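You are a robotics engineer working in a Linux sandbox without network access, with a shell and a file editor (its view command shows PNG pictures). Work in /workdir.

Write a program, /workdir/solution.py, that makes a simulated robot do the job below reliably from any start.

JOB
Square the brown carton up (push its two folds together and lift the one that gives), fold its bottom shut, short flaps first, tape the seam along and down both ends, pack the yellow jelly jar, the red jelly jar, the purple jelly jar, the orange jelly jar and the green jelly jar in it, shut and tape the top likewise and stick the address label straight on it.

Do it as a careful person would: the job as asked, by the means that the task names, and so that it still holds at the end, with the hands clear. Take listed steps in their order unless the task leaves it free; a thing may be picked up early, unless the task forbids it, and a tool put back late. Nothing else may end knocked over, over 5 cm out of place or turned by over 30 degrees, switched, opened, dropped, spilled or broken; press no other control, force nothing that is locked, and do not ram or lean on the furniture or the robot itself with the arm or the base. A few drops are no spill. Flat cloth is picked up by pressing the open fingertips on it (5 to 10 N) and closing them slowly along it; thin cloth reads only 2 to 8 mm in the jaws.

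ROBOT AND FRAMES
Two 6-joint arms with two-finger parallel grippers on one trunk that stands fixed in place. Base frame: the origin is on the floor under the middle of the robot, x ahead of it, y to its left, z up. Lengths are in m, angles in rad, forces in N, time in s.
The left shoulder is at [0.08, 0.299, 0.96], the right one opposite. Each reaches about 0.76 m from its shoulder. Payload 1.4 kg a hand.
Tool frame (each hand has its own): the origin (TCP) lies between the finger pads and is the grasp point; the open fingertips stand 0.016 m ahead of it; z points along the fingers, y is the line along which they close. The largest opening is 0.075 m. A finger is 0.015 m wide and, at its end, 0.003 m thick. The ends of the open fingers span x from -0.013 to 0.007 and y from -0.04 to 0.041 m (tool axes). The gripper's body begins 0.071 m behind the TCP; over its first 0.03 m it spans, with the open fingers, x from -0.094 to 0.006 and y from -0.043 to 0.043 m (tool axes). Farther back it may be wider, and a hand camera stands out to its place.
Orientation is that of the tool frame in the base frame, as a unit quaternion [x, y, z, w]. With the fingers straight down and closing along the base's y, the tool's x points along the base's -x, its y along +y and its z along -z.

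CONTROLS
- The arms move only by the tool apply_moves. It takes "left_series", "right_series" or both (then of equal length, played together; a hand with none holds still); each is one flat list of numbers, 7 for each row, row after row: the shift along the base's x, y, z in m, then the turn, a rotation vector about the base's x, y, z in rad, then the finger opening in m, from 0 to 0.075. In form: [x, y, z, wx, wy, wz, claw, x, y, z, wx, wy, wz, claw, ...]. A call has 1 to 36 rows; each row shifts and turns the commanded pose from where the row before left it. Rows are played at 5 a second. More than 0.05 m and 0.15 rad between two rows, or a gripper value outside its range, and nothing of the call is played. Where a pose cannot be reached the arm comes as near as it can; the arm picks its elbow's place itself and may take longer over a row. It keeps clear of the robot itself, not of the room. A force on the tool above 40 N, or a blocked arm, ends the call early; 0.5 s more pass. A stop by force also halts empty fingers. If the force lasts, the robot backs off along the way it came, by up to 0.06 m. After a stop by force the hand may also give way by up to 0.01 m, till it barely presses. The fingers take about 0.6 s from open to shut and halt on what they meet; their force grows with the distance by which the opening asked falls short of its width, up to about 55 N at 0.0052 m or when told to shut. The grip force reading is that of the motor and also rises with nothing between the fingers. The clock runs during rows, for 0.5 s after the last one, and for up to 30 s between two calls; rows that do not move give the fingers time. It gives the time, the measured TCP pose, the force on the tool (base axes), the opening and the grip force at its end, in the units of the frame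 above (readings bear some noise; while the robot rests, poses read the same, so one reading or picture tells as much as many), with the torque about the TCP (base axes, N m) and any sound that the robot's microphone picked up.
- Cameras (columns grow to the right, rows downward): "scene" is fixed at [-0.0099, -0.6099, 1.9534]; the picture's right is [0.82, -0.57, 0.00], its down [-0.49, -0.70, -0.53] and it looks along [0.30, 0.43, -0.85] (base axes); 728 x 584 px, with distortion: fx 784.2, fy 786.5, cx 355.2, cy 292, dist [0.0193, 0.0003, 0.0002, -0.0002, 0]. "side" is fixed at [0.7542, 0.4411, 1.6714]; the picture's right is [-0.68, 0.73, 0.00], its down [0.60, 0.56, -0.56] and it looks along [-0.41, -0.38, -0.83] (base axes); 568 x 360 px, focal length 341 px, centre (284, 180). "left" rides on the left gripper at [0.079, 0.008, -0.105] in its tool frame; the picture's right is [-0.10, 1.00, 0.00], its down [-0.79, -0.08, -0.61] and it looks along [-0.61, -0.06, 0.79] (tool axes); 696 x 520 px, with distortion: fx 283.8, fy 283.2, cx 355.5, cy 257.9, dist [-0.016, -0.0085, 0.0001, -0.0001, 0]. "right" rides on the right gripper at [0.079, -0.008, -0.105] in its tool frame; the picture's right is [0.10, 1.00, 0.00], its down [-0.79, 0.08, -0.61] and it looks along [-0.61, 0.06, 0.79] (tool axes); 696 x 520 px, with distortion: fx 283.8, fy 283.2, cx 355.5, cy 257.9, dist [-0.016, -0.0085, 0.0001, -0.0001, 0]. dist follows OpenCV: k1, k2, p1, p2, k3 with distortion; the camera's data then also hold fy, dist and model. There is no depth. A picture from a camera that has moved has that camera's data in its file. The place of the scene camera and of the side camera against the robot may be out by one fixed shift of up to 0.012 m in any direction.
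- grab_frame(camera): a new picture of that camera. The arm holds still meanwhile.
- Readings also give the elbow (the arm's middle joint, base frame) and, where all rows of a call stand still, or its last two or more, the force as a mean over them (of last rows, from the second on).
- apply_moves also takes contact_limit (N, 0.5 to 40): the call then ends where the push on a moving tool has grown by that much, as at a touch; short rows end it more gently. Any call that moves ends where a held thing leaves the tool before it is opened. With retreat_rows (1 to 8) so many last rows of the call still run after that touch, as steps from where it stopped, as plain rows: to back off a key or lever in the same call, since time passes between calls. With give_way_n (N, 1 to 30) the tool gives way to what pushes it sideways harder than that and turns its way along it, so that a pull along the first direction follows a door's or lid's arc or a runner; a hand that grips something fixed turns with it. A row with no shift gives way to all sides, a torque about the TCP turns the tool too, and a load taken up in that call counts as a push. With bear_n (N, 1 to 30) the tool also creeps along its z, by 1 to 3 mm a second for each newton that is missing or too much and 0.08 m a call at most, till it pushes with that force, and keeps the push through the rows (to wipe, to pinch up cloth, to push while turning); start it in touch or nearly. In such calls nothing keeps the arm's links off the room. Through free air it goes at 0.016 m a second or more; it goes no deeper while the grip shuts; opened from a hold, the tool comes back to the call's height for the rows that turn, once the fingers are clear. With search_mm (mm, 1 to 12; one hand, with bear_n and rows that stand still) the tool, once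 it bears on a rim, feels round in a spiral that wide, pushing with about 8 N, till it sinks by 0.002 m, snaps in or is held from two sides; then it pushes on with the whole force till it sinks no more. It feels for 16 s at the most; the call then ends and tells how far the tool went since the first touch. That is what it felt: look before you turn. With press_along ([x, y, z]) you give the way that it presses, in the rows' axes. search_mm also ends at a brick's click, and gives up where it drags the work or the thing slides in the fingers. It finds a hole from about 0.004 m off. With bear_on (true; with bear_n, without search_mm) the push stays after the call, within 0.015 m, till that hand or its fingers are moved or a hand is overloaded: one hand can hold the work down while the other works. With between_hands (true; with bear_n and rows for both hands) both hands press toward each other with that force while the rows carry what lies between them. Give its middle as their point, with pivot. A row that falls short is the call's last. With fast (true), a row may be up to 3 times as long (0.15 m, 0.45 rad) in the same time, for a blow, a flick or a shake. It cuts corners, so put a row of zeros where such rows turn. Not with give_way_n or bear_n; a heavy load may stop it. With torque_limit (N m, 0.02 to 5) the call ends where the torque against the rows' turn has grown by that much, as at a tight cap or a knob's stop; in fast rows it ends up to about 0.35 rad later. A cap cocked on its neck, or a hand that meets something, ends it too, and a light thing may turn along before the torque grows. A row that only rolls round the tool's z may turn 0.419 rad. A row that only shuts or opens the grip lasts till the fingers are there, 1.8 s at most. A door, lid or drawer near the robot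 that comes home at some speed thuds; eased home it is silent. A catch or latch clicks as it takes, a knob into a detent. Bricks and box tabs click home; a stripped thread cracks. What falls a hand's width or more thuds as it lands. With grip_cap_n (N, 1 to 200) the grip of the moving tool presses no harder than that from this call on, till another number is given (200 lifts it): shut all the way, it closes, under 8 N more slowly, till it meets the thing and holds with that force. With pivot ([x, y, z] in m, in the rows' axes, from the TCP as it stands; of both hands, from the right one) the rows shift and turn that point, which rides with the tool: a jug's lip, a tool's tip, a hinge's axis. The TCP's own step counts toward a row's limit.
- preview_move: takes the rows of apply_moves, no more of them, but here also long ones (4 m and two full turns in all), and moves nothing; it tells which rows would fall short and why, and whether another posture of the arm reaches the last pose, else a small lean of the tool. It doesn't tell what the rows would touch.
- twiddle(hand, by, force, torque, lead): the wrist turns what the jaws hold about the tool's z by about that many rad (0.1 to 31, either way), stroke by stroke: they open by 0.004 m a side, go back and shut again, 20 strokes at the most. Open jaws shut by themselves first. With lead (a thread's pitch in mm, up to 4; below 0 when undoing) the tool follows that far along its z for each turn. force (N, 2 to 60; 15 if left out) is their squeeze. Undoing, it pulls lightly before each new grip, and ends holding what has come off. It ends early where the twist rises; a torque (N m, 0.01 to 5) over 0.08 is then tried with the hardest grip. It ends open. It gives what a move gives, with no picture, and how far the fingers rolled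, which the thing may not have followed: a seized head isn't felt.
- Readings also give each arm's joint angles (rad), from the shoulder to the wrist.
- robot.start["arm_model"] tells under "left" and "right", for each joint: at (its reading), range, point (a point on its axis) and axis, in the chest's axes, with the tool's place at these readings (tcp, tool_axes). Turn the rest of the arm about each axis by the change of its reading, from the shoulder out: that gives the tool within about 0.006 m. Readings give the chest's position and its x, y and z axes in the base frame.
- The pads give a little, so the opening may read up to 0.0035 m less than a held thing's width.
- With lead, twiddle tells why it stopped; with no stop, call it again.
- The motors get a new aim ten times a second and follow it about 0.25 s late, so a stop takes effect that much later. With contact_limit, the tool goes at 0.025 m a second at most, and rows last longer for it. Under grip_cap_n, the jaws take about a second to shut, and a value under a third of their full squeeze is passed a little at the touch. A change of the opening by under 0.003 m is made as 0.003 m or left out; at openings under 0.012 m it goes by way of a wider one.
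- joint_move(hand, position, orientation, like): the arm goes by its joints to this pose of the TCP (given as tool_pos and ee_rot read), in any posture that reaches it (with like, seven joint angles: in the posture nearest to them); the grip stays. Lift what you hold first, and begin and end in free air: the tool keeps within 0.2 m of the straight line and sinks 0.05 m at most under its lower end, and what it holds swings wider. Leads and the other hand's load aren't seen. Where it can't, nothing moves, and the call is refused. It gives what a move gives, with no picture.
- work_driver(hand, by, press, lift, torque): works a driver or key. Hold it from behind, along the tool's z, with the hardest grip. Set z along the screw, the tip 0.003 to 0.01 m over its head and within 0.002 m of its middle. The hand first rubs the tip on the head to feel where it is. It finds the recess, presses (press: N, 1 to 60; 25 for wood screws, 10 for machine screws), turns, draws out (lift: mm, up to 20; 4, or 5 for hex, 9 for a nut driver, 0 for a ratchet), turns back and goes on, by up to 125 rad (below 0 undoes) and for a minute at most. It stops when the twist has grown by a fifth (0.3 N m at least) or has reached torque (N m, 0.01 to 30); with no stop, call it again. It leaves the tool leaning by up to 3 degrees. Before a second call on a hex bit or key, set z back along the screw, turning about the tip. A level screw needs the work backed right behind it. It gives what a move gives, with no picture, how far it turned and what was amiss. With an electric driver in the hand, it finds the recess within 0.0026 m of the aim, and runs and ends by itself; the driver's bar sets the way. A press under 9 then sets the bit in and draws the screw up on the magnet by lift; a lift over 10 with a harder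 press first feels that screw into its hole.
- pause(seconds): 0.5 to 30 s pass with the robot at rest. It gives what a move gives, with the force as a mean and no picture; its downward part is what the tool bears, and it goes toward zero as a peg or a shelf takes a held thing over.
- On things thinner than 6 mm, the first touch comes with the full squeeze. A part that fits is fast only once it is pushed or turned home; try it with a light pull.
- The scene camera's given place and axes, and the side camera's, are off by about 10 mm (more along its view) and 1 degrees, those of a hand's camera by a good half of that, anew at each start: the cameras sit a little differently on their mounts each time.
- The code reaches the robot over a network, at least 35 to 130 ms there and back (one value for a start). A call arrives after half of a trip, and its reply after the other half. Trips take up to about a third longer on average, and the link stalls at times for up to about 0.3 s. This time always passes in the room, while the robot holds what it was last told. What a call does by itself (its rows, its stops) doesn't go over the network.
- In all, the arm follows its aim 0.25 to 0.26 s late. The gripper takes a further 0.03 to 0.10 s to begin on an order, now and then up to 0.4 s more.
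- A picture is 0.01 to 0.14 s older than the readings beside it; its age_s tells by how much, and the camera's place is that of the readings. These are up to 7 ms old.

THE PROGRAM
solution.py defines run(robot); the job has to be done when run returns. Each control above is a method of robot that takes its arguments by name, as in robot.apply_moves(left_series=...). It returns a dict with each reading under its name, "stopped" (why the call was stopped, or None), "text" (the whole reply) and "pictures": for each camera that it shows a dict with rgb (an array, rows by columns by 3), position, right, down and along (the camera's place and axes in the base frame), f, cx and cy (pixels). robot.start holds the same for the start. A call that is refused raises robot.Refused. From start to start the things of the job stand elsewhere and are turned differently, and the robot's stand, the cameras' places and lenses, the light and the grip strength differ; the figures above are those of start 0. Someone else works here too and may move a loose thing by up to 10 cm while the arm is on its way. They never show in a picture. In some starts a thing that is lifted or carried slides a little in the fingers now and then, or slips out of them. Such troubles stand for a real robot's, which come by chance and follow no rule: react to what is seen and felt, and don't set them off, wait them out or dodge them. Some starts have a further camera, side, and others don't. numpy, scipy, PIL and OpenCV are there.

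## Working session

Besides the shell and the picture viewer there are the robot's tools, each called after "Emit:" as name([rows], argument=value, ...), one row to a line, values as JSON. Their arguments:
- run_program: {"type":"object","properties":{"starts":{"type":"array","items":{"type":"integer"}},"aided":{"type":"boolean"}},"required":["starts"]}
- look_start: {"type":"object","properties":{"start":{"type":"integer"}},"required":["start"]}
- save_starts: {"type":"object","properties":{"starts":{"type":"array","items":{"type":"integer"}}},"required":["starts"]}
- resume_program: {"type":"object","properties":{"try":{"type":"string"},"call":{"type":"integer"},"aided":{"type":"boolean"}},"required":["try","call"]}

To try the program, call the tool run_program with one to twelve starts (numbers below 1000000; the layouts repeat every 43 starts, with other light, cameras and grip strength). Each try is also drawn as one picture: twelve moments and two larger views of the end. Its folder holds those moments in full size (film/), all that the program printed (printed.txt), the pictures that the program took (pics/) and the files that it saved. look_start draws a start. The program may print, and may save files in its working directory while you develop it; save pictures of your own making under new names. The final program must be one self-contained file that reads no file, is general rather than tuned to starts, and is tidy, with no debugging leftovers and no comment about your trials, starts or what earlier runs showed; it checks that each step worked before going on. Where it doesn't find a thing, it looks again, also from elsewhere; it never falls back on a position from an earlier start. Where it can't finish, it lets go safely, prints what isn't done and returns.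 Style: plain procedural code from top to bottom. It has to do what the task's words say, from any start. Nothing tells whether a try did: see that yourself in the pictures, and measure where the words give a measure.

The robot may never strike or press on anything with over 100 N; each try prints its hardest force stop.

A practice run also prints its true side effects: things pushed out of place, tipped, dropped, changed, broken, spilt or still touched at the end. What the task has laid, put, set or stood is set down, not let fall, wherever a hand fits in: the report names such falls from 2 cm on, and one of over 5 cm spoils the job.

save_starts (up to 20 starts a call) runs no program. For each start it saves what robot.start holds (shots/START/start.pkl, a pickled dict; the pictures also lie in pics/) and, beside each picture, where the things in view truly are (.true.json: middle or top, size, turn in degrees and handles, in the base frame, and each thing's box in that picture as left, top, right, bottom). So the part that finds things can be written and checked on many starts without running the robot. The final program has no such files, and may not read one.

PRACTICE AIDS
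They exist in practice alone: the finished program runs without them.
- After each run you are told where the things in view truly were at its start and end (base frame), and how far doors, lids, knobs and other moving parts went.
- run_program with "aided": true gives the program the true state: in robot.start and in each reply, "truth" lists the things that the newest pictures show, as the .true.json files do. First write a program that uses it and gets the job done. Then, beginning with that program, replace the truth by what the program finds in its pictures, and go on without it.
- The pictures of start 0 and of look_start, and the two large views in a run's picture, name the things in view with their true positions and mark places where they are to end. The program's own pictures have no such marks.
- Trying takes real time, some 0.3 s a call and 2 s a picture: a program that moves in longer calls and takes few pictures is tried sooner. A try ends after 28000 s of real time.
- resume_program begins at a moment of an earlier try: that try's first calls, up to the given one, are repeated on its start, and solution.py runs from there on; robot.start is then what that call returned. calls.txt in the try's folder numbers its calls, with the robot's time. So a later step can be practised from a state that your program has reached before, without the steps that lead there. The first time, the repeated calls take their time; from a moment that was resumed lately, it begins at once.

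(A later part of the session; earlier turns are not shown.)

Emit:
run_program(starts=[49,54,56,53,66,57,58,59,61,63,65,67], aided=true)

```text
start 49: the program ran to its end; ended at 1935 s after 1124 calls; force stops 0; side effects: none; picture: runs/127_start49/film.png
truly, at the start (base frame, m): brown carton middle [0.495, 0.135, 0.742], turned -90.0 degrees; jelly jar middle [0.404, 0.309, 0.772], turned -67.0 degrees; brown carton inside top [0.45, 0.135, 0.818], turned -90.0 degrees; jelly jar middle [0.388, 0.486, 0.772], turned -109.0 degrees; jelly jar middle [0.435, 0.399, 0.772], turned 92.0 degrees; jelly jar middle [0.544, -0.376, 0.772], turned -138.0 degrees; jelly jar middle [0.374, -0.433, 0.772], turned 126.0 degrees; address label middle [0.59, 0.355, 0.815], turned -90.0 degrees; brown carton left bottom flap middle [0.41, 0.17, 0.748], turned to 0.0 degrees (shut 90.0, open 0.0); brown carton front bottom flap middle [0.406, 0.135, 0.742], turned to 0.0 degrees (shut 90.0, open 0.0); brown carton left wall middle [0.495, 0.17, 0.748], turned to 2.0 degrees (shut 90.0, open 0.0); brown carton back bottom flap middle [0.406, -0.015, 0.751], turned to 0.0 degrees (shut 90.0, open 0.0); brown carton left top flap middle [0.58, 0.17, 0.748], turned to 0.0 degrees (shut 90.0, open 0.0); red tape gun middle [0.539, -0.253, 0.769], turned 5.0 degrees; brown carton front top flap middle [0.584, 0.135, 0.742], turned to 0.0 degrees (shut 90.0, open 0.0); label feeder middle [0.616, 0.355, 0.777], turned -90.0 degrees
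truly, at the end (base frame, m): brown carton middle [0.523, -0.103, 0.792], turned -158.0 degrees; jelly jar middle [0.555, 0.011, 0.78], turned 155.0 degrees; brown carton inside top [0.494, -0.032, 0.748], turned -158.0 degrees; jelly jar middle [0.418, -0.05, 0.78], turned -107.0 degrees; jelly jar middle [0.486, -0.017, 0.776], turned -78.0 degrees; jelly jar middle [0.472, -0.084, 0.779], turned -104.0 degrees; jelly jar middle [0.545, -0.057, 0.779], turned -97.0 degrees; address label middle [0.481, -0.007, 0.846], turned -68.0 degrees; brown carton right top flap middle [0.423, -0.059, 0.839], turned to 89.9 degrees (shut 90.0, open 0.0); brown carton right wall middle [0.388, -0.075, 0.792], turned to 88.1 degrees (shut 90.0, open 0.0); brown carton front top flap middle [0.508, -0.067, 0.843], turned to 89.9 degrees (shut 90.0, open 0.0); brown carton back wall middle [0.46, 0.038, 0.792], turned to 91.9 degrees (shut 90.0, open 0.0); brown carton back top flap middle [0.474, 0.002, 0.843], turned to 90.2 degrees (shut 90.0, open 0.0); red tape gun middle [0.555, -0.25, 0.769], turned 6.0 degrees; brown carton front bottom flap middle [0.508, -0.067, 0.742], turned to 90.0 degrees (shut 90.0, open 0.0); label feeder middle [0.616, 0.355, 0.777], turned -90.0 degrees
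truly, parts that move: brown carton left bottom flap turns from 90 (shut) to 0 (open) degrees: 0 at the start, 0 to 97.7 on the way, 89.7 at the end; brown carton front bottom flap turns from 90 (shut) to 0 (open) degrees: 0 at the start, -7.1 to 90.3 on the way, 90 at the end; brown carton left wall turns from 90 (shut) to 0 (open) degrees: 2 at the start, 2 to 109.6 on the way, 88.1 at the end; brown carton back bottom flap turns from 90 (shut) to 0 (open) degrees: 0 at the start, -9.9 to 90.3 on the way, 90 at the end; brown carton left top flap turns from 90 (shut) to 0 (open) degrees: 0 at the start, -0.7 to 104.8 on the way, 89.9 at the end; brown carton front top flap turns from 90 (shut) to 0 (open) degrees: 0 at the start, -11.2 to 90.3 on the way, 89.9 at the end; brown carton back wall turns from 90 (shut) to 0 (open) degrees: 178 at the start, 70.4 to 178 on the way, 91.9 at the end; brown carton right bottom flap turns from 90 (shut) to 0 (open) degrees: -0 at the start, -0.3 to 101.9 on the way, 89.7 at the end
pack jar: a move was stopped (stopped in row 5 (left hand): the held thing left the tool; the commanded pose is now the measured one)
shut and tape: the tape was not laid in one piece
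shut and tape: the tape was not laid in one piece

start 54: the program ran to its end; ended at 1953 s after 1060 calls; force stops 0; side effects: none; picture: runs/127_start54/film.png
truly, at the start (base frame, m): brown carton middle [0.451, -0.089, 0.742], turned -65.0 degrees; jelly jar middle [0.49, 0.249, 0.772], turned 179.0 degrees; brown carton inside top [0.411, -0.108, 0.819], turned -65.0 degrees; jelly jar middle [0.51, 0.164, 0.772], turned 16.0 degrees; jelly jar middle [0.524, 0.399, 0.772], turned -92.0 degrees; jelly jar middle [0.424, -0.572, 0.772], turned 8.0 degrees; jelly jar middle [0.514, -0.588, 0.772], turned -95.0 degrees; address label middle [0.639, 0.22, 0.815], turned -62.0 degrees; brown carton right bottom flap middle [0.452, -0.293, 0.744], turned to -0.0 degrees (shut 90.0, open 0.0); brown carton back bottom flap middle [0.433, -0.262, 0.751], turned to 0.1 degrees (shut 90.0, open 0.0); red tape gun middle [0.573, -0.367, 0.769], turned -6.0 degrees; gift tag box middle [0.62, 0.435, 0.755], turned -82.0 degrees; brown carton back wall middle [0.514, -0.225, 0.751], turned to 178.0 degrees (shut 90.0, open 0.0); brown carton front bottom flap middle [0.371, -0.126, 0.742], turned to 0.0 degrees (shut 90.0, open 0.0)
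truly, at the end (base frame, m): brown carton middle [0.516, -0.123, 0.792], turned -165.0 degrees; brown carton inside top [0.496, -0.049, 0.748], turned -165.0 degrees; jelly jar middle [0.491, -0.033, 0.776], turned 109.0 degrees; jelly jar middle [0.469, -0.102, 0.779], turned -159.0 degrees; jelly jar middle [0.545, -0.081, 0.779], turned -65.0 degrees; address label middle [0.489, -0.023, 0.846], turned -76.0 degrees; brown carton right top flap middle [0.422, -0.068, 0.839], turned to 89.9 degrees (shut 90.0, open 0.0); brown carton right wall middle [0.386, -0.079, 0.792], turned to 88.0 degrees (shut 90.0, open 0.0); brown carton front top flap middle [0.506, -0.087, 0.843], turned to 89.7 degrees (shut 90.0, open 0.0); brown carton back top flap middle [0.481, -0.013, 0.843], turned to 90.2 degrees (shut 90.0, open 0.0); brown carton back wall middle [0.471, 0.024, 0.792], turned to 92.0 degrees (shut 90.0, open 0.0); red tape gun middle [0.559, -0.37, 0.769], turned -26.0 degrees; brown carton left top flap middle [0.565, -0.032, 0.839], turned to 89.9 degrees (shut 90.0, open 0.0); brown carton back bottom flap middle [0.481, -0.013, 0.742], turned to 90.0 degrees (shut 90.0, open 0.0); label feeder middle [0.662, 0.232, 0.777], turned -62.0 degrees; gift tag box middle [0.62, 0.435, 0.755], turned -82.0 degrees
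truly, parts that move: brown carton right bottom flap turns from 90 (shut) to 0 (open) degrees: -0 at the start, -0.1 to 110.5 on the way, 89.7 at the end; brown carton back bottom flap turns from 90 (shut) to 0 (open) degrees: 0.1 at the start, -14.6 to 90.3 on the way, 90 at the end; brown carton back wall turns from 90 (shut) to 0 (open) degrees: 178 at the start, 71.4 to 178 on the way, 92 at the end; brown carton front bottom flap turns from 90 (shut) to 0 (open) degrees: 0 at the start, -11.3 to 90.3 on the way, 90 at the end; brown carton left bottom flap turns from 90 (shut) to 0 (open) degrees: 0 at the start, 0 to 102 on the way, 89.7 at the end; brown carton back top flap turns from 90 (shut) to 0 (open) degrees: 0 at the start, -7.7 to 90.3 on the way, 90.2 at the end; brown carton left wall turns from 90 (shut) to 0 (open) degrees: 2 at the start, 2 to 108.6 on the way, 88 at the end; brown carton front top flap turns from 90 (shut) to 0 (open) degrees: 0 at the start, -9.9 to 90.3 on the way, 89.7 at the end
shut and tape: the carton is not to be seen
shut and tape: a move was stopped (stopped in row 12 (left hand): the arm was blocked; the commanded pose is now the measured one)
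shut and tape: a move was stopped (stopped in row 3 (left hand): the arm was blocked; the commanded pose is now the measured one)
shut and tape: a move was stopped (stopped in row 3 (left hand): the arm was blocked; the commanded pose is now the measured one)

start 56: the program ran to its end; ended at 1606 s after 847 calls; force stops 0; side effects: none; picture: runs/127_start56/film.png
truly, at the start (base frame, m): brown carton middle [0.495, -0.015, 0.742], turned -90.0 degrees; jelly jar middle [0.442, 0.396, 0.772], turned 54.0 degrees; brown carton inside top [0.45, -0.015, 0.818], turned -90.0 degrees; jelly jar middle [0.482, 0.197, 0.772], turned 25.0 degrees; jelly jar middle [0.594, 0.333, 0.772], turned 154.0 degrees; jelly jar middle [0.408, -0.604, 0.772], turned -163.0 degrees; jelly jar middle [0.573, -0.525, 0.772], turned 169.0 degrees; address label middle [0.59, 0.205, 0.815], turned -90.0 degrees; red tape gun middle [0.539, -0.403, 0.769], turned 5.0 degrees; brown carton right bottom flap middle [0.41, -0.2, 0.744], turned to -0.0 degrees (shut 90.0, open 0.0); gift tag box middle [0.62, 0.435, 0.755], turned -82.0 degrees; brown carton back bottom flap middle [0.406, -0.165, 0.751], turned to 0.0 degrees (shut 90.0, open 0.0)
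truly, at the end (base frame, m): brown carton middle [0.496, -0.009, 0.792], turned -118.0 degrees; jelly jar middle [0.43, 0.109, 0.78], turned -67.0 degrees; brown carton inside top [0.429, 0.028, 0.748], turned -118.0 degrees; jelly jar middle [0.378, -0.032, 0.78], turned 82.0 degrees; jelly jar middle [0.408, 0.036, 0.776], turned -67.0 degrees; jelly jar middle [0.447, -0.028, 0.78], turned -133.0 degrees; jelly jar middle [0.473, 0.038, 0.779], turned 24.0 degrees; address label middle [0.59, 0.205, 0.815], turned -90.0 degrees; brown carton right top flap middle [0.375, -0.072, 0.877], turned to 1.3 degrees (shut 90.0, open 0.0); brown carton back top flap middle [0.36, 0.059, 0.881], turned to 2.9 degrees (shut 90.0, open 0.0); brown carton left top flap middle [0.48, 0.123, 0.877], turned to 1.3 degrees (shut 90.0, open 0.0); brown carton right wall middle [0.374, -0.073, 0.792], turned to 88.0 degrees (shut 90.0, open 0.0); brown carton back wall middle [0.359, 0.06, 0.793], turned to 91.9 degrees (shut 90.0, open 0.0); brown carton left wall middle [0.481, 0.124, 0.792], turned to 88.0 degrees (shut 90.0, open 0.0); brown carton front top flap middle [0.496, -0.009, 0.881], turned to -0.0 degrees (shut 90.0, open 0.0); brown carton left bottom flap middle [0.463, 0.09, 0.745], turned to 89.7 degrees (shut 90.0, open 0.0)
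truly, parts that move: brown carton right bottom flap turns from 90 (shut) to 0 (open) degrees: -0 at the start, -0.3 to 102.2 on the way, 89.7 at the end; brown carton back bottom flap turns from 90 (shut) to 0 (open) degrees: 0 at the start, -11.9 to 90.3 on the way, 90 at the end; brown carton back wall turns from 90 (shut) to 0 (open) degrees: 178 at the start, 71.8 to 178 on the way, 91.9 at the end; brown carton right wall turns from 90 (shut) to 0 (open) degrees: 2 at the start, 2 to 89.6 on the way, 88 at the end; brown carton right top flap turns from 90 (shut) to 0 (open) degrees: -0 at the start, -0 to 2.4 on the way, 1.3 at the end; brown carton back top flap turns from 90 (shut) to 0 (open) degrees: 0 at the start, -0.8 to 7.1 on the way, 2.9 at the end; brown carton left bottom flap turns from 90 (shut) to 0 (open) degrees: 0 at the start, -0.3 to 100.3 on the way, 89.7 at the end; brown carton front bottom flap turns from 90 (shut) to 0 (open) degrees: 0 at the start, -9 to 90.3 on the way, 89.9 at the end
turn over: the carton is still upside down
turn over: the carton is still upside down
pack jar: the orange jar does not go in
pack jar: the orange jar does not go in
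shut and tape: a flap did not fold
shut and tape: a flap did not fold
shut and tape: a flap did not fold
shut and tape: a flap did not fold
shut and tape: a flap did not fold

start 53: the program ran to its end; ended at 858 s after 498 calls; force stops 0; side effects: none; picture: runs/127_start53/film.png
truly, at the start (base frame, m): brown carton middle [0.465, 0.047, 0.742], turned -96.0 degrees; jelly jar middle [0.398, 0.305, 0.772], turned -22.0 degrees; brown carton inside top [0.421, 0.052, 0.818], turned -96.0 degrees; jelly jar middle [0.511, 0.502, 0.772], turned 117.0 degrees; jelly jar middle [0.392, 0.499, 0.772], turned -81.0 degrees; jelly jar middle [0.561, -0.433, 0.772], turned -18.0 degrees; jelly jar middle [0.432, -0.482, 0.772], turned -1.0 degrees; address label middle [0.584, 0.342, 0.815], turned -86.0 degrees; brown carton right bottom flap middle [0.362, -0.129, 0.744], turned to -0.0 degrees (shut 90.0, open 0.0); red tape gun middle [0.563, -0.27, 0.769], turned -4.0 degrees; brown carton right wall middle [0.447, -0.137, 0.744], turned to 2.0 degrees (shut 90.0, open 0.0); brown carton back bottom flap middle [0.362, -0.093, 0.751], turned to 0.0 degrees (shut 90.0, open 0.0); brown carton back wall middle [0.45, -0.102, 0.751], turned to 178.0 degrees (shut 90.0, open 0.0); parcel twine middle [0.66, -0.44, 0.778], turned -90.0 degrees; brown carton back top flap middle [0.539, -0.111, 0.751], turned to 0.0 degrees (shut 90.0, open 0.0); label feeder middle [0.61, 0.343, 0.777], turned -86.0 degrees
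truly, at the end (base frame, m): jelly jar middle [0.398, 0.305, 0.772], turned -22.0 degrees; brown carton inside top [0.444, 0.02, 0.911], turned -119.0 degrees; jelly jar middle [0.511, 0.502, 0.772], turned 117.0 degrees; jelly jar middle [0.392, 0.499, 0.772], turned -81.0 degrees; jelly jar middle [0.561, -0.433, 0.772], turned -18.0 degrees; jelly jar middle [0.432, -0.482, 0.772], turned -1.0 degrees; address label middle [0.584, 0.342, 0.815], turned -86.0 degrees; red tape gun middle [0.564, -0.27, 0.769], turned -3.0 degrees; brown carton right wall middle [0.388, -0.08, 0.866], turned to 88.2 degrees (shut 90.0, open 0.0); brown carton right top flap middle [0.388, -0.079, 0.782], turned to 1.1 degrees (shut 90.0, open 0.0); parcel twine middle [0.66, -0.44, 0.778], turned -90.0 degrees; brown carton right bottom flap middle [0.408, -0.047, 0.913], turned to 90.0 degrees (shut 90.0, open 0.0); brown carton back wall middle [0.509, -0.022, 0.866], turned to 91.8 degrees (shut 90.0, open 0.0); brown carton back top flap middle [0.509, -0.022, 0.778], turned to 0.1 degrees (shut 90.0, open 0.0); brown carton front bottom flap middle [0.411, 0.039, 0.917], turned to 90.3 degrees (shut 90.0, open 0.0); brown carton left bottom flap middle [0.478, 0.083, 0.913], turned to 90.0 degrees (shut 90.0, open 0.0)
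truly, parts that move: brown carton right bottom flap turns from 90 (shut) to 0 (open) degrees: -0 at the start, -1.5 to 103.3 on the way, 90 at the end; brown carton right wall turns from 90 (shut) to 0 (open) degrees: 2 at the start, 2 to 90.5 on the way, 88.2 at the end; brown carton back bottom flap turns from 90 (shut) to 0 (open) degrees: 0 at the start, -13.6 to 90.3 on the way, 89.9 at the end; brown carton back wall turns from 90 (shut) to 0 (open) degrees: 178 at the start, 70.6 to 178 on the way, 91.8 at the end; brown carton back top flap turns from 90 (shut) to 0 (open) degrees: 0 at the start, -0.8 to 1.3 on the way, 0.1 at the end; brown carton left bottom flap turns from 90 (shut) to 0 (open) degrees: 0 at the start, 0 to 102.2 on the way, 90 at the end; brown carton right top flap turns from 90 (shut) to 0 (open) degrees: -0 at the start, -0 to 1.3 on the way, 1.1 at the end; brown carton left wall turns from 90 (shut) to 0 (open) degrees: 2 at the start, 2 to 109.4 on the way, 88.2 at the end
shut and tape: the far flap is jammed
shut and tape: a move was stopped (stopped in row 5 (left hand): the arm was blocked; the commanded pose is now the measured one)
shut and tape: a move was stopped (stopped in row 17 (left hand): the arm was blocked; the commanded pose is now the measured one)
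shut and tape: a move was stopped (stopped in row 3 (left hand): the arm was blocked; the commanded pose is now the measured one)
shut and tape: a move was stopped (stopped in row 3 (left hand): the arm was blocked; the commanded pose is now the measured one)

start 66: the program ran to its end; ended at 1715 s after 915 calls; force stops 0; side effects: none; picture: runs/127_start66/film.png
truly, at the start (base frame, m): brown carton middle [0.405, 0.157, 0.742], turned -70.0 degrees; jelly jar middle [0.577, 0.444, 0.772], turned -117.0 degrees; brown carton inside top [0.363, 0.141, 0.818], turned -70.0 degrees; jelly jar middle [0.491, 0.373, 0.772], turned -78.0 degrees; jelly jar middle [0.473, 0.448, 0.772], turned -176.0 degrees; jelly jar middle [0.392, -0.538, 0.772], turned -51.0 degrees; jelly jar middle [0.462, -0.402, 0.772], turned -53.0 degrees; address label middle [0.586, 0.25, 0.815], turned -95.0 degrees; red tape gun middle [0.501, -0.274, 0.769], turned -5.0 degrees; parcel twine middle [0.61, -0.49, 0.778], turned -90.0 degrees; gift tag box middle [0.57, 0.535, 0.755], turned -82.0 degrees; brown carton left bottom flap middle [0.313, 0.16, 0.748], turned to 0.0 degrees (shut 90.0, open 0.0); brown carton left wall middle [0.393, 0.19, 0.748], turned to 2.0 degrees (shut 90.0, open 0.0); brown carton left top flap middle [0.472, 0.219, 0.748], turned to 0.0 degrees (shut 90.0, open 0.0); brown carton right bottom flap middle [0.389, -0.046, 0.744], turned to -0.0 degrees (shut 90.0, open 0.0); brown carton front bottom flap middle [0.321, 0.126, 0.742], turned to 0.0 degrees (shut 90.0, open 0.0)
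truly, at the end (base frame, m): brown carton middle [0.509, -0.161, 0.792], turned -159.0 degrees; jelly jar middle [0.546, -0.049, 0.78], turned -41.0 degrees; brown carton inside top [0.482, -0.089, 0.748], turned -159.0 degrees; jelly jar middle [0.4, -0.104, 0.78], turned -6.0 degrees; jelly jar middle [0.479, -0.07, 0.776], turned -16.0 degrees; jelly jar middle [0.457, -0.143, 0.78], turned 84.0 degrees; jelly jar middle [0.532, -0.117, 0.779], turned 50.0 degrees; address label middle [0.469, -0.065, 0.845], turned -69.0 degrees; brown carton right top flap middle [0.41, -0.115, 0.839], turned to 89.9 degrees (shut 90.0, open 0.0); brown carton right wall middle [0.375, -0.129, 0.792], turned to 88.1 degrees (shut 90.0, open 0.0); brown carton front top flap middle [0.495, -0.125, 0.843], turned to 90.2 degrees (shut 90.0, open 0.0); brown carton back top flap middle [0.464, -0.054, 0.843], turned to 90.2 degrees (shut 90.0, open 0.0); red tape gun middle [0.513, -0.273, 0.769], turned -4.0 degrees; brown carton back wall middle [0.451, -0.019, 0.792], turned to 91.9 degrees (shut 90.0, open 0.0); brown carton left top flap middle [0.549, -0.065, 0.839], turned to 89.9 degrees (shut 90.0, open 0.0); brown carton back bottom flap middle [0.464, -0.054, 0.742], turned to 90.0 degrees (shut 90.0, open 0.0)
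truly, parts that move: brown carton left bottom flap turns from 90 (shut) to 0 (open) degrees: 0 at the start, 0 to 103.9 on the way, 89.7 at the end; brown carton left wall turns from 90 (shut) to 0 (open) degrees: 2 at the start, 2 to 106.4 on the way, 88.1 at the end; brown carton left top flap turns from 90 (shut) to 0 (open) degrees: 0 at the start, -1 to 102.5 on the way, 89.9 at the end; brown carton right bottom flap turns from 90 (shut) to 0 (open) degrees: -0 at the start, -1.1 to 109.8 on the way, 89.7 at the end; brown carton front bottom flap turns from 90 (shut) to 0 (open) degrees: 0 at the start, -9.4 to 90.3 on the way, 90 at the end; brown carton front top flap turns from 90 (shut) to 0 (open) degrees: 0 at the start, -12.9 to 90.3 on the way, 90.2 at the end; brown carton back bottom flap turns from 90 (shut) to 0 (open) degrees: 0 at the start, -13 to 90.3 on the way, 90 at the end; brown carton back wall turns from 90 (shut) to 0 (open) degrees: 178 at the start, 73.6 to 178 on the way, 91.9 at the end
pack jar: the left hand has no hold of the jar
shut and tape: a move was stopped (stopped in row 12 (left hand): the arm was blocked; the commanded pose is now the measured one)

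start 57: the program ran to its end; ended at 1993 s after 1100 calls; force stops 0; side effects: none; picture: runs/127_start57/film.png
truly, at the start (base frame, m): brown carton middle [0.492, 0.064, 0.742], turned -78.0 degrees; jelly jar middle [0.444, 0.255, 0.772], turned -175.0 degrees; brown carton inside top [0.448, 0.055, 0.818], turned -78.0 degrees; jelly jar middle [0.401, 0.466, 0.772], turned 165.0 degrees; jelly jar middle [0.576, 0.368, 0.772], turned 121.0 degrees; jelly jar middle [0.379, -0.471, 0.772], turned 8.0 degrees; jelly jar middle [0.518, -0.517, 0.772], turned -41.0 degrees; address label middle [0.618, 0.243, 0.815], turned -85.0 degrees; brown carton left bottom flap middle [0.401, 0.081, 0.748], turned to 0.0 degrees (shut 90.0, open 0.0); brown carton front bottom flap middle [0.405, 0.046, 0.742], turned to 0.0 degrees (shut 90.0, open 0.0); brown carton left wall middle [0.485, 0.099, 0.748], turned to 2.0 degrees (shut 90.0, open 0.0); brown carton left top flap middle [0.568, 0.116, 0.748], turned to 0.0 degrees (shut 90.0, open 0.0); brown carton front top flap middle [0.579, 0.082, 0.742], turned to 0.0 degrees (shut 90.0, open 0.0); label feeder middle [0.644, 0.245, 0.777], turned -85.0 degrees; brown carton back bottom flap middle [0.435, -0.101, 0.751], turned to 0.0 degrees (shut 90.0, open 0.0); red tape gun middle [0.574, -0.3, 0.769], turned 8.0 degrees
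truly, at the end (base frame, m): brown carton middle [0.508, -0.106, 0.792], turned -164.0 degrees; jelly jar middle [0.559, 0.006, 0.78], turned 46.0 degrees; brown carton inside top [0.487, -0.032, 0.748], turned -164.0 degrees; jelly jar middle [0.416, -0.045, 0.78], turned 154.0 degrees; jelly jar middle [0.488, -0.017, 0.776], turned -138.0 degrees; jelly jar middle [0.465, -0.089, 0.779], turned 131.0 degrees; jelly jar middle [0.526, -0.062, 0.779], turned 3.0 degrees; address label middle [0.481, -0.007, 0.845], turned -75.0 degrees; brown carton right top flap middle [0.418, -0.053, 0.839], turned to 89.9 degrees (shut 90.0, open 0.0); brown carton right wall middle [0.382, -0.063, 0.792], turned to 91.6 degrees (shut 90.0, open 0.0); brown carton front top flap middle [0.498, -0.069, 0.843], turned to 90.0 degrees (shut 90.0, open 0.0); brown carton back wall middle [0.469, 0.043, 0.792], turned to 88.4 degrees (shut 90.0, open 0.0); brown carton back top flap middle [0.48, 0.006, 0.843], turned to 90.2 degrees (shut 90.0, open 0.0); red tape gun middle [0.572, -0.3, 0.769], turned 9.0 degrees; brown carton front bottom flap middle [0.498, -0.069, 0.742], turned to 90.0 degrees (shut 90.0, open 0.0); brown carton left top flap middle [0.559, -0.01, 0.839], turned to 89.9 degrees (shut 90.0, open 0.0)
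truly, parts that move: brown carton left bottom flap turns from 90 (shut) to 0 (open) degrees: 0 at the start, 0 to 99.7 on the way, 89.7 at the end; brown carton front bottom flap turns from 90 (shut) to 0 (open) degrees: 0 at the start, -9 to 90.3 on the way, 90 at the end; brown carton left wall turns from 90 (shut) to 0 (open) degrees: 2 at the start, 2 to 111.4 on the way, 91.6 at the end; brown carton left top flap turns from 90 (shut) to 0 (open) degrees: 0 at the start, -0.8 to 103.5 on the way, 89.9 at the end; brown carton front top flap turns from 90 (shut) to 0 (open) degrees: 0 at the start, -9.2 to 90.3 on the way, 90 at the end; brown carton back bottom flap turns from 90 (shut) to 0 (open) degrees: 0 at the start, -7.9 to 90.3 on the way, 90 at the end; brown carton right bottom flap turns from 90 (shut) to 0 (open) degrees: -0 at the start, -0.1 to 102.5 on the way, 89.7 at the end; brown carton right wall turns from 90 (shut) to 0 (open) degrees: 2 at the start, 2 to 92.5 on the way, 91.6 at the end
shut and tape: the far flap is jammed
shut and tape: the far flap is jammed

start 58: the program ran to its end; ended at 1910 s after 1093 calls; force stops 0; side effects: none; picture: runs/127_start58/film.png
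truly, at the start (base frame, m): brown carton middle [0.434, 0.07, 0.742], turned -77.0 degrees; jelly jar middle [0.412, 0.297, 0.772], turned 63.0 degrees; brown carton inside top [0.391, 0.06, 0.818], turned -77.0 degrees; jelly jar middle [0.433, 0.383, 0.772], turned -144.0 degrees; jelly jar middle [0.624, 0.467, 0.772], turned 125.0 degrees; jelly jar middle [0.455, -0.353, 0.772], turned -101.0 degrees; jelly jar middle [0.402, -0.452, 0.772], turned -175.0 degrees; address label middle [0.617, 0.343, 0.815], turned -102.0 degrees; brown carton right bottom flap middle [0.394, -0.129, 0.744], turned to -0.0 degrees (shut 90.0, open 0.0); brown carton back bottom flap middle [0.382, -0.096, 0.751], turned to 0.0 degrees (shut 90.0, open 0.0); red tape gun middle [0.56, -0.233, 0.769], turned 2.0 degrees; parcel twine middle [0.66, -0.44, 0.778], turned -90.0 degrees; brown carton right wall middle [0.477, -0.11, 0.744], turned to 2.0 degrees (shut 90.0, open 0.0)
truly, at the end (base frame, m): brown carton middle [0.516, -0.122, 0.792], turned -165.0 degrees; jelly jar middle [0.564, -0.015, 0.78], turned -61.0 degrees; brown carton inside top [0.496, -0.048, 0.748], turned -165.0 degrees; jelly jar middle [0.419, -0.056, 0.78], turned -141.0 degrees; jelly jar middle [0.489, -0.032, 0.776], turned -96.0 degrees; jelly jar middle [0.545, -0.081, 0.779], turned -45.0 degrees; address label middle [0.489, -0.021, 0.845], turned -75.0 degrees; brown carton right top flap middle [0.422, -0.066, 0.839], turned to 89.9 degrees (shut 90.0, open 0.0); brown carton right wall middle [0.385, -0.077, 0.792], turned to 88.0 degrees (shut 90.0, open 0.0); brown carton front top flap middle [0.506, -0.085, 0.843], turned to 90.0 degrees (shut 90.0, open 0.0); brown carton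 back top flap middle [0.481, -0.012, 0.843], turned to 90.2 degrees (shut 90.0, open 0.0); brown carton back wall middle [0.471, 0.025, 0.792], turned to 92.0 degrees (shut 90.0, open 0.0); red tape gun middle [0.559, -0.237, 0.769], turned 5.0 degrees; brown carton front bottom flap middle [0.506, -0.085, 0.742], turned to 90.0 degrees (shut 90.0, open 0.0); brown carton left top flap middle [0.565, -0.031, 0.839], turned to 89.9 degrees (shut 90.0, open 0.0); brown carton back bottom flap middle [0.481, -0.012, 0.742], turned to 90.0 degrees (shut 90.0, open 0.0)
truly, parts that move: brown carton right bottom flap turns from 90 (shut) to 0 (open) degrees: -0 at the start, -0.1 to 106 on the way, 89.7 at the end; brown carton back bottom flap turns from 90 (shut) to 0 (open) degrees: 0 at the start, -12.1 to 90.3 on the way, 90 at the end; brown carton right wall turns from 90 (shut) to 0 (open) degrees: 2 at the start, 2 to 94.7 on the way, 88 at the end; brown carton left bottom flap turns from 90 (shut) to 0 (open) degrees: 0 at the start, 0 to 104.8 on the way, 89.7 at the end; brown carton left wall turns from 90 (shut) to 0 (open) degrees: 2 at the start, 2 to 111.1 on the way, 88 at the end; brown carton left top flap turns from 90 (shut) to 0 (open) degrees: 0 at the start, -1.3 to 107.4 on the way, 89.9 at the end; brown carton back wall turns from 90 (shut) to 0 (open) degrees: 178 at the start, 68.9 to 178 on the way, 92 at the end; brown carton front bottom flap turns from 90 (shut) to 0 (open) degrees: 0 at the start, -9 to 90.3 on the way, 90 at the end
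pack jar: the orange jar does not go in
shut and tape: the tape was not laid in one piece

start 59: the program ran to its end; ended at 1606 s after 900 calls; force stops 0; side effects: none; picture: runs/127_start59/film.png
truly, at the start (base frame, m): brown carton middle [0.492, 0.057, 0.742], turned -64.0 degrees; jelly jar middle [0.482, 0.541, 0.772], turned -118.0 degrees; brown carton inside top [0.452, 0.037, 0.818], turned -64.0 degrees; jelly jar middle [0.416, 0.315, 0.772], turned 5.0 degrees; jelly jar middle [0.423, 0.429, 0.772], turned -1.0 degrees; jelly jar middle [0.408, -0.508, 0.772], turned 69.0 degrees; jelly jar middle [0.522, -0.468, 0.772], turned -83.0 degrees; address label middle [0.553, 0.332, 0.815], turned -123.0 degrees; red tape gun middle [0.556, -0.276, 0.769], turned 12.0 degrees; brown carton right bottom flap middle [0.497, -0.146, 0.744], turned to -0.0 degrees (shut 90.0, open 0.0); brown carton back bottom flap middle [0.478, -0.117, 0.751], turned to 0.0 degrees (shut 90.0, open 0.0); parcel twine middle [0.66, -0.49, 0.778], turned -90.0 degrees
truly, at the end (base frame, m): brown carton middle [0.517, -0.098, 0.792], turned -159.0 degrees; jelly jar middle [0.554, 0.019, 0.78], turned -25.0 degrees; brown carton inside top [0.489, -0.026, 0.748], turned -159.0 degrees; jelly jar middle [0.469, -0.085, 0.78], turned -162.0 degrees; jelly jar middle [0.531, -0.052, 0.779], turned -43.0 degrees; address label middle [0.48, -0.001, 0.846], turned -70.0 degrees; brown carton right top flap middle [0.423, -0.053, 0.839], turned to 89.9 degrees (shut 90.0, open 0.0); brown carton right wall middle [0.387, -0.065, 0.792], turned to 91.5 degrees (shut 90.0, open 0.0); brown carton front top flap middle [0.503, -0.062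, 0.843], turned to 90.0 degrees (shut 90.0, open 0.0); brown carton back wall middle [0.466, 0.047, 0.792], turned to 88.5 degrees (shut 90.0, open 0.0); brown carton back top flap middle [0.479, 0.011, 0.843], turned to 90.2 degrees (shut 90.0, open 0.0); label feeder middle [0.575, 0.319, 0.777], turned -123.0 degrees; red tape gun middle [0.555, -0.278, 0.769], turned 12.0 degrees; brown carton front bottom flap middle [0.503, -0.062, 0.742], turned to 90.0 degrees (shut 90.0, open 0.0); brown carton left top flap middle [0.56, 0.002, 0.839], turned to 89.9 degrees (shut 90.0, open 0.0); brown carton back bottom flap middle [0.479, 0.011, 0.742], turned to 90.0 degrees (shut 90.0, open 0.0)
truly, parts that move: brown carton right bottom flap turns from 90 (shut) to 0 (open) degrees: -0 at the start, -1.5 to 104.2 on the way, 89.7 at the end; brown carton back bottom flap turns from 90 (shut) to 0 (open) degrees: 0 at the start, -7.8 to 90.3 on the way, 90 at the end; brown carton left wall turns from 90 (shut) to 0 (open) degrees: 2 at the start, 2 to 111.1 on the way, 91.5 at the end; brown carton left bottom flap turns from 90 (shut) to 0 (open) degrees: 0 at the start, 0 to 103.2 on the way, 89.7 at the end; brown carton left top flap turns from 90 (shut) to 0 (open) degrees: 0 at the start, -0.7 to 102.7 on the way, 89.9 at the end; brown carton front top flap turns from 90 (shut) to 0 (open) degrees: 0 at the start, -9.6 to 90.3 on the way, 90 at the end; brown carton front bottom flap turns from 90 (shut) to 0 (open) degrees: 0 at the start, -9.4 to 90.3 on the way, 90 at the end; brown carton back wall turns from 90 (shut) to 0 (open) degrees: 178 at the start, 68.9 to 178 on the way, 88.5 at the end
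shut and tape: a move was stopped (stopped in row 12 (left hand): the arm was blocked; the commanded pose is now the measured one)
shut and tape: a move was stopped (stopped in row 3 (left hand): the arm was blocked; the commanded pose is now the measured one)

start 61: the program ran to its end; ended at 911 s after 459 calls; force stops 0; side effects: none; picture: runs/127_start61/film.png
truly, at the start (base frame, m): brown carton middle [0.476, 0.061, 0.742], turned -101.0 degrees; jelly jar middle [0.454, 0.469, 0.772], turned 47.0 degrees; brown carton inside top [0.432, 0.069, 0.818], turned -101.0 degrees; jelly jar middle [0.387, 0.294, 0.772], turned 142.0 degrees; jelly jar middle [0.348, 0.422, 0.772], turned 175.0 degrees; jelly jar middle [0.38, -0.513, 0.772], turned -171.0 degrees; jelly jar middle [0.514, -0.45, 0.772], turned 83.0 degrees; address label middle [0.585, 0.27, 0.815], turned -75.0 degrees; brown carton left bottom flap middle [0.399, 0.111, 0.748], turned to 0.0 degrees (shut 90.0, open 0.0); brown carton front bottom flap middle [0.388, 0.078, 0.742], turned to 0.0 degrees (shut 90.0, open 0.0); brown carton left wall middle [0.482, 0.095, 0.748], turned to 2.0 degrees (shut 90.0, open 0.0); red tape gun middle [0.505, -0.316, 0.769], turned 0.0 degrees; label feeder middle [0.61, 0.277, 0.777], turned -75.0 degrees; brown carton left top flap middle [0.566, 0.079, 0.748], turned to 0.0 degrees (shut 90.0, open 0.0); brown carton back bottom flap middle [0.36, -0.069, 0.751], turned to 0.0 degrees (shut 90.0, open 0.0); parcel twine middle [0.61, -0.49, 0.778], turned -90.0 degrees
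truly, at the end (base frame, m): brown carton middle [0.542, 0.07, 0.742], turned -84.0 degrees; jelly jar middle [0.454, 0.469, 0.772], turned 47.0 degrees; brown carton inside top [0.498, 0.065, 0.818], turned -84.0 degrees; jelly jar middle [0.382, 0.306, 0.773], turned -126.0 degrees; jelly jar middle [0.348, 0.422, 0.772], turned 175.0 degrees; jelly jar middle [0.38, -0.513, 0.772], turned -171.0 degrees; jelly jar middle [0.514, -0.45, 0.772], turned 83.0 degrees; address label middle [0.585, 0.27, 0.815], turned -75.0 degrees; brown carton left bottom flap middle [0.488, 0.136, 0.818], turned to 89.9 degrees (shut 90.0, open 0.0); brown carton left wall middle [0.53, 0.18, 0.819], turned to 88.6 degrees (shut 90.0, open 0.0); red tape gun middle [0.506, -0.316, 0.769], turned 1.0 degrees; brown carton back bottom flap middle [0.493, 0.061, 0.857], turned to 90.2 degrees (shut 90.0, open 0.0); brown carton back wall middle [0.543, 0.067, 0.895], turned to 91.4 degrees (shut 90.0, open 0.0); brown carton front bottom flap middle [0.492, 0.064, 0.78], turned to 90.2 degrees (shut 90.0, open 0.0); brown carton right bottom flap middle [0.504, -0.01, 0.819], turned to 89.9 degrees (shut 90.0, open 0.0); brown carton right wall middle [0.555, -0.043, 0.819], turned to 88.6 degrees (shut 90.0, open 0.0)
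truly, parts that move: brown carton left bottom flap turns from 90 (shut) to 0 (open) degrees: 0 at the start, 0 to 100.6 on the way, 89.9 at the end; brown carton front bottom flap turns from 90 (shut) to 0 (open) degrees: 0 at the start, -9.2 to 90.3 on the way, 90.2 at the end; brown carton left wall turns from 90 (shut) to 0 (open) degrees: 2 at the start, 2 to 108.9 on the way, 88.6 at the end; brown carton left top flap turns from 90 (shut) to 0 (open) degrees: 0 at the start, -1.3 to 0 on the way, -1.2 at the end; brown carton back bottom flap turns from 90 (shut) to 0 (open) degrees: 0 at the start, -12.3 to 90.3 on the way, 90.2 at the end; brown carton right bottom flap turns from 90 (shut) to 0 (open) degrees: -0 at the start, -1.6 to 109 on the way, 89.9 at the end; brown carton right wall turns from 90 (shut) to 0 (open) degrees: 2 at the start, 2 to 92.2 on the way, 88.6 at the end; brown carton right top flap turns from 90 (shut) to 0 (open) degrees: -0 at the start, -0 to 1.3 on the way, 0.9 at the end
turn over: the right hand has no hold of its flap
turn over: the right hand has no hold of its flap
turn over: the right hand has no hold of its flap
turn over: the right hand has no hold of its flap
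turn over: the right hand has no hold of its flap

start 63: the program ran to its end; ended at 1783 s after 986 calls; force stops 0; side effects: none; picture: runs/127_start63/film.png
truly, at the start (base frame, m): brown carton middle [0.495, 0.035, 0.742], turned -90.0 degrees; jelly jar middle [0.502, 0.263, 0.772], turned -16.0 degrees; brown carton inside top [0.45, 0.035, 0.818], turned -90.0 degrees; jelly jar middle [0.38, 0.379, 0.772], turned -5.0 degrees; jelly jar middle [0.479, 0.435, 0.772], turned 133.0 degrees; jelly jar middle [0.396, -0.542, 0.772], turned 12.0 degrees; jelly jar middle [0.486, -0.507, 0.772], turned -95.0 degrees; address label middle [0.59, 0.255, 0.815], turned -90.0 degrees; red tape gun middle [0.539, -0.353, 0.769], turned 5.0 degrees; brown carton right bottom flap middle [0.41, -0.15, 0.744], turned to -0.0 degrees (shut 90.0, open 0.0); brown carton back bottom flap middle [0.406, -0.115, 0.751], turned to 0.0 degrees (shut 90.0, open 0.0); brown carton right wall middle [0.495, -0.15, 0.744], turned to 2.0 degrees (shut 90.0, open 0.0); parcel twine middle [0.66, -0.54, 0.778], turned -90.0 degrees; brown carton back wall middle [0.495, -0.115, 0.751], turned to 178.0 degrees (shut 90.0, open 0.0)
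truly, at the end (base frame, m): brown carton middle [0.534, -0.134, 0.792], turned -158.0 degrees; jelly jar middle [0.568, -0.02, 0.78], turned 154.0 degrees; brown carton inside top [0.506, -0.063, 0.748], turned -158.0 degrees; jelly jar middle [0.431, -0.075, 0.78], turned 3.0 degrees; jelly jar middle [0.497, -0.047, 0.776], turned -40.0 degrees; jelly jar middle [0.484, -0.119, 0.779], turned 151.0 degrees; jelly jar middle [0.546, -0.092, 0.779], turned -21.0 degrees; address label middle [0.493, -0.038, 0.845], turned -70.0 degrees; brown carton right top flap middle [0.434, -0.09, 0.839], turned to 89.9 degrees (shut 90.0, open 0.0); brown carton right wall middle [0.399, -0.105, 0.792], turned to 88.0 degrees (shut 90.0, open 0.0); brown carton front top flap middle [0.52, -0.098, 0.843], turned to 89.9 degrees (shut 90.0, open 0.0); brown carton back top flap middle [0.487, -0.028, 0.843], turned to 90.2 degrees (shut 90.0, open 0.0); red tape gun middle [0.557, -0.36, 0.769], turned 6.0 degrees; brown carton back wall middle [0.473, 0.007, 0.792], turned to 92.0 degrees (shut 90.0, open 0.0); brown carton front bottom flap middle [0.52, -0.098, 0.742], turned to 90.0 degrees (shut 90.0, open 0.0); label feeder middle [0.616, 0.255, 0.777], turned -90.0 degrees
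truly, parts that move: brown carton right bottom flap turns from 90 (shut) to 0 (open) degrees: -0 at the start, -0 to 104.8 on the way, 89.7 at the end; brown carton back bottom flap turns from 90 (shut) to 0 (open) degrees: 0 at the start, -11.6 to 90.3 on the way, 90 at the end; brown carton right wall turns from 90 (shut) to 0 (open) degrees: 2 at the start, 2 to 108.1 on the way, 88 at the end; brown carton back wall turns from 90 (shut) to 0 (open) degrees: 178 at the start, 71.9 to 178 on the way, 92 at the end; brown carton left bottom flap turns from 90 (shut) to 0 (open) degrees: 0 at the start, 0 to 96.1 on the way, 89.7 at the end; brown carton right top flap turns from 90 (shut) to 0 (open) degrees: -0 at the start, -0 to 109.7 on the way, 89.9 at the end; brown carton front bottom flap turns from 90 (shut) to 0 (open) degrees: 0 at the start, -9.5 to 90.3 on the way, 90 at the end; brown carton left wall turns from 90 (shut) to 0 (open) degrees: 2 at the start, 2 to 108.1 on the way, 88 at the end
shut and tape: a move was stopped (stopped in row 5 (left hand): the arm was blocked; the commanded pose is now the measured one)
shut and tape: a move was stopped (stopped in row 10 (left hand): the arm was blocked; the commanded pose is now the measured one)

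start 65: the program ran to its end; ended at 2005 s after 1122 calls; force stops 0; side effects: none; picture: runs/127_start65/film.png
truly, at the start (base frame, m): brown carton middle [0.485, 0.113, 0.742], turned -85.0 degrees; jelly jar middle [0.428, 0.39, 0.772], turned -73.0 degrees; brown carton inside top [0.441, 0.109, 0.818], turned -85.0 degrees; jelly jar middle [0.382, 0.307, 0.772], turned -140.0 degrees; jelly jar middle [0.537, 0.424, 0.772], turned -63.0 degrees; jelly jar middle [0.445, -0.355, 0.772], turned -151.0 degrees; jelly jar middle [0.419, -0.45, 0.772], turned -61.0 degrees; address label middle [0.648, 0.364, 0.815], turned -88.0 degrees; red tape gun middle [0.516, -0.215, 0.769], turned 10.0 degrees; brown carton right bottom flap middle [0.418, -0.079, 0.744], turned to -0.0 degrees (shut 90.0, open 0.0); parcel twine middle [0.66, -0.44, 0.778], turned -90.0 degrees; brown carton back bottom flap middle [0.41, -0.044, 0.751], turned to 0.0 degrees (shut 90.0, open 0.0)
truly, at the end (base frame, m): brown carton middle [0.504, 0.011, 0.792], turned -114.0 degrees; jelly jar middle [0.449, 0.113, 0.78], turned 160.0 degrees; brown carton inside top [0.434, 0.042, 0.748], turned -114.0 degrees; jelly jar middle [0.388, -0.022, 0.78], turned 0.0 degrees; jelly jar middle [0.419, 0.046, 0.776], turned 94.0 degrees; jelly jar middle [0.486, 0.047, 0.779], turned 121.0 degrees; address label middle [0.648, 0.364, 0.815], turned -88.0 degrees; brown carton right wall middle [0.388, -0.063, 0.792], turned to 88.3 degrees (shut 90.0, open 0.0); brown carton right top flap middle [0.402, -0.027, 0.839], turned to 89.9 degrees (shut 90.0, open 0.0); red tape gun middle [0.505, 0.447, 0.769], turned -117.0 degrees; brown carton back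 top flap middle [0.397, 0.053, 0.843], turned to 90.2 degrees (shut 90.0, open 0.0); brown carton front top flap middle [0.469, 0.026, 0.843], turned to 90.1 degrees (shut 90.0, open 0.0); brown carton left top flap middle [0.463, 0.107, 0.839], turned to 89.9 degrees (shut 90.0, open 0.0); brown carton back wall middle [0.362, 0.069, 0.792], turned to 91.7 degrees (shut 90.0, open 0.0); brown carton left wall middle [0.477, 0.142, 0.792], turned to 88.3 degrees (shut 90.0, open 0.0); brown carton back bottom flap middle [0.397, 0.053, 0.742], turned to 90.0 degrees (shut 90.0, open 0.0)
truly, parts that move: brown carton right bottom flap turns from 90 (shut) to 0 (open) degrees: -0 at the start, -1.2 to 113.6 on the way, 89.7 at the end; brown carton back bottom flap turns from 90 (shut) to 0 (open) degrees: 0 at the start, -13.4 to 90.3 on the way, 90 at the end; brown carton left bottom flap turns from 90 (shut) to 0 (open) degrees: 0 at the start, 0 to 98.2 on the way, 89.7 at the end; brown carton left wall turns from 90 (shut) to 0 (open) degrees: 2 at the start, 2 to 107.7 on the way, 88.3 at the end; brown carton front bottom flap turns from 90 (shut) to 0 (open) degrees: 0 at the start, -11.2 to 90.3 on the way, 90 at the end; brown carton left top flap turns from 90 (shut) to 0 (open) degrees: 0 at the start, -1.3 to 106.6 on the way, 89.9 at the end; brown carton right wall turns from 90 (shut) to 0 (open) degrees: 2 at the start, 2 to 96.5 on the way, 88.3 at the end; brown carton back wall turns from 90 (shut) to 0 (open) degrees: 178 at the start, 72.3 to 178 on the way, 91.7 at the end
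shut and tape: a move was stopped (stopped in row 5 (right hand): the arm was blocked; the commanded pose is now the measured one)
shut and tape: the tape was not laid in one piece
shut and tape: a move was stopped (stopped in row 10 (left hand): the held thing left the tool; the commanded pose is now the measured one)
shut and tape: a move was stopped (out of reach)
shut and tape: a move was stopped (out of reach)

start 67: the program ran to its end; ended at 2004 s after 1097 calls; force stops 0; side effects: none; picture: runs/127_start67/film.png
truly, at the start (base frame, m): jelly jar middle [0.444, 0.265, 0.772], turned -68.0 degrees; brown carton inside top [0.438, 0.101, 0.818], turned -118.0 degrees; jelly jar middle [0.585, 0.426, 0.772], turned 159.0 degrees; jelly jar middle [0.396, 0.362, 0.772], turned 70.0 degrees; jelly jar middle [0.368, -0.404, 0.772], turned 116.0 degrees; jelly jar middle [0.483, -0.426, 0.772], turned 84.0 degrees; address label middle [0.594, 0.294, 0.815], turned -86.0 degrees; red tape gun middle [0.502, -0.278, 0.769], turned 6.0 degrees; parcel twine middle [0.61, -0.49, 0.778], turned -90.0 degrees; brown carton right top flap middle [0.467, -0.123, 0.744], turned to -0.0 degrees (shut 90.0, open 0.0); gift tag box middle [0.57, 0.535, 0.755], turned -82.0 degrees; brown carton right wall middle [0.392, -0.084, 0.744], turned to 2.0 degrees (shut 90.0, open 0.0); brown carton right bottom flap middle [0.317, -0.044, 0.744], turned to -0.0 degrees (shut 90.0, open 0.0); brown carton back top flap middle [0.487, -0.094, 0.751], turned to 0.0 degrees (shut 90.0, open 0.0); brown carton back wall middle [0.408, -0.053, 0.751], turned to 178.0 degrees (shut 90.0, open 0.0)
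truly, at the end (base frame, m): brown carton middle [0.516, -0.1, 0.792], turned -158.0 degrees; brown carton inside top [0.488, -0.029, 0.748], turned -158.0 degrees; jelly jar middle [0.413, -0.045, 0.78], turned 61.0 degrees; jelly jar middle [0.482, -0.016, 0.776], turned -98.0 degrees; jelly jar middle [0.465, -0.087, 0.78], turned -122.0 degrees; jelly jar middle [0.53, -0.059, 0.779], turned 174.0 degrees; address label middle [0.475, -0.007, 0.845], turned -69.0 degrees; brown carton right top flap middle [0.416, -0.056, 0.839], turned to 89.9 degrees (shut 90.0, open 0.0); brown carton right wall middle [0.381, -0.071, 0.792], turned to 88.0 degrees (shut 90.0, open 0.0); red tape gun middle [0.485, -0.319, 0.769], turned 12.0 degrees; brown carton front top flap middle [0.502, -0.064, 0.843], turned to 90.1 degrees (shut 90.0, open 0.0); brown carton back wall middle [0.455, 0.041, 0.792], turned to 92.0 degrees (shut 90.0, open 0.0); brown carton back top flap middle [0.469, 0.005, 0.843], turned to 90.2 degrees (shut 90.0, open 0.0); brown carton front bottom flap middle [0.502, -0.064, 0.742], turned to 90.0 degrees (shut 90.0, open 0.0); label feeder middle [0.619, 0.296, 0.777], turned -86.0 degrees; brown carton left top flap middle [0.554, -0.003, 0.839], turned to 89.9 degrees (shut 90.0, open 0.0)
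truly, parts that move: brown carton right top flap turns from 90 (shut) to 0 (open) degrees: -0 at the start, -0 to 109.7 on the way, 89.9 at the end; brown carton right wall turns from 90 (shut) to 0 (open) degrees: 2 at the start, 2 to 108.8 on the way, 88 at the end; brown carton right bottom flap turns from 90 (shut) to 0 (open) degrees: -0 at the start, -0.1 to 106.9 on the way, 89.7 at the end; brown carton back top flap turns from 90 (shut) to 0 (open) degrees: 0 at the start, -5.1 to 90.3 on the way, 90.2 at the end; brown carton back wall turns from 90 (shut) to 0 (open) degrees: 178 at the start, 71.2 to 178 on the way, 92 at the end; brown carton left bottom flap turns from 90 (shut) to 0 (open) degrees: 0 at the start, 0 to 103 on the way, 89.7 at the end; brown carton front bottom flap turns from 90 (shut) to 0 (open) degrees: 0 at the start, -11.2 to 90.3 on the way, 90 at the end; brown carton left wall turns from 90 (shut) to 0 (open) degrees: 2 at the start, 2 to 108.8 on the way, 88 at the end
shut and tape: the far flap is jammed
shut and tape: a move was stopped (stopped in row 6 (right hand): the held thing left the tool; the commanded pose is now the measured one)
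```

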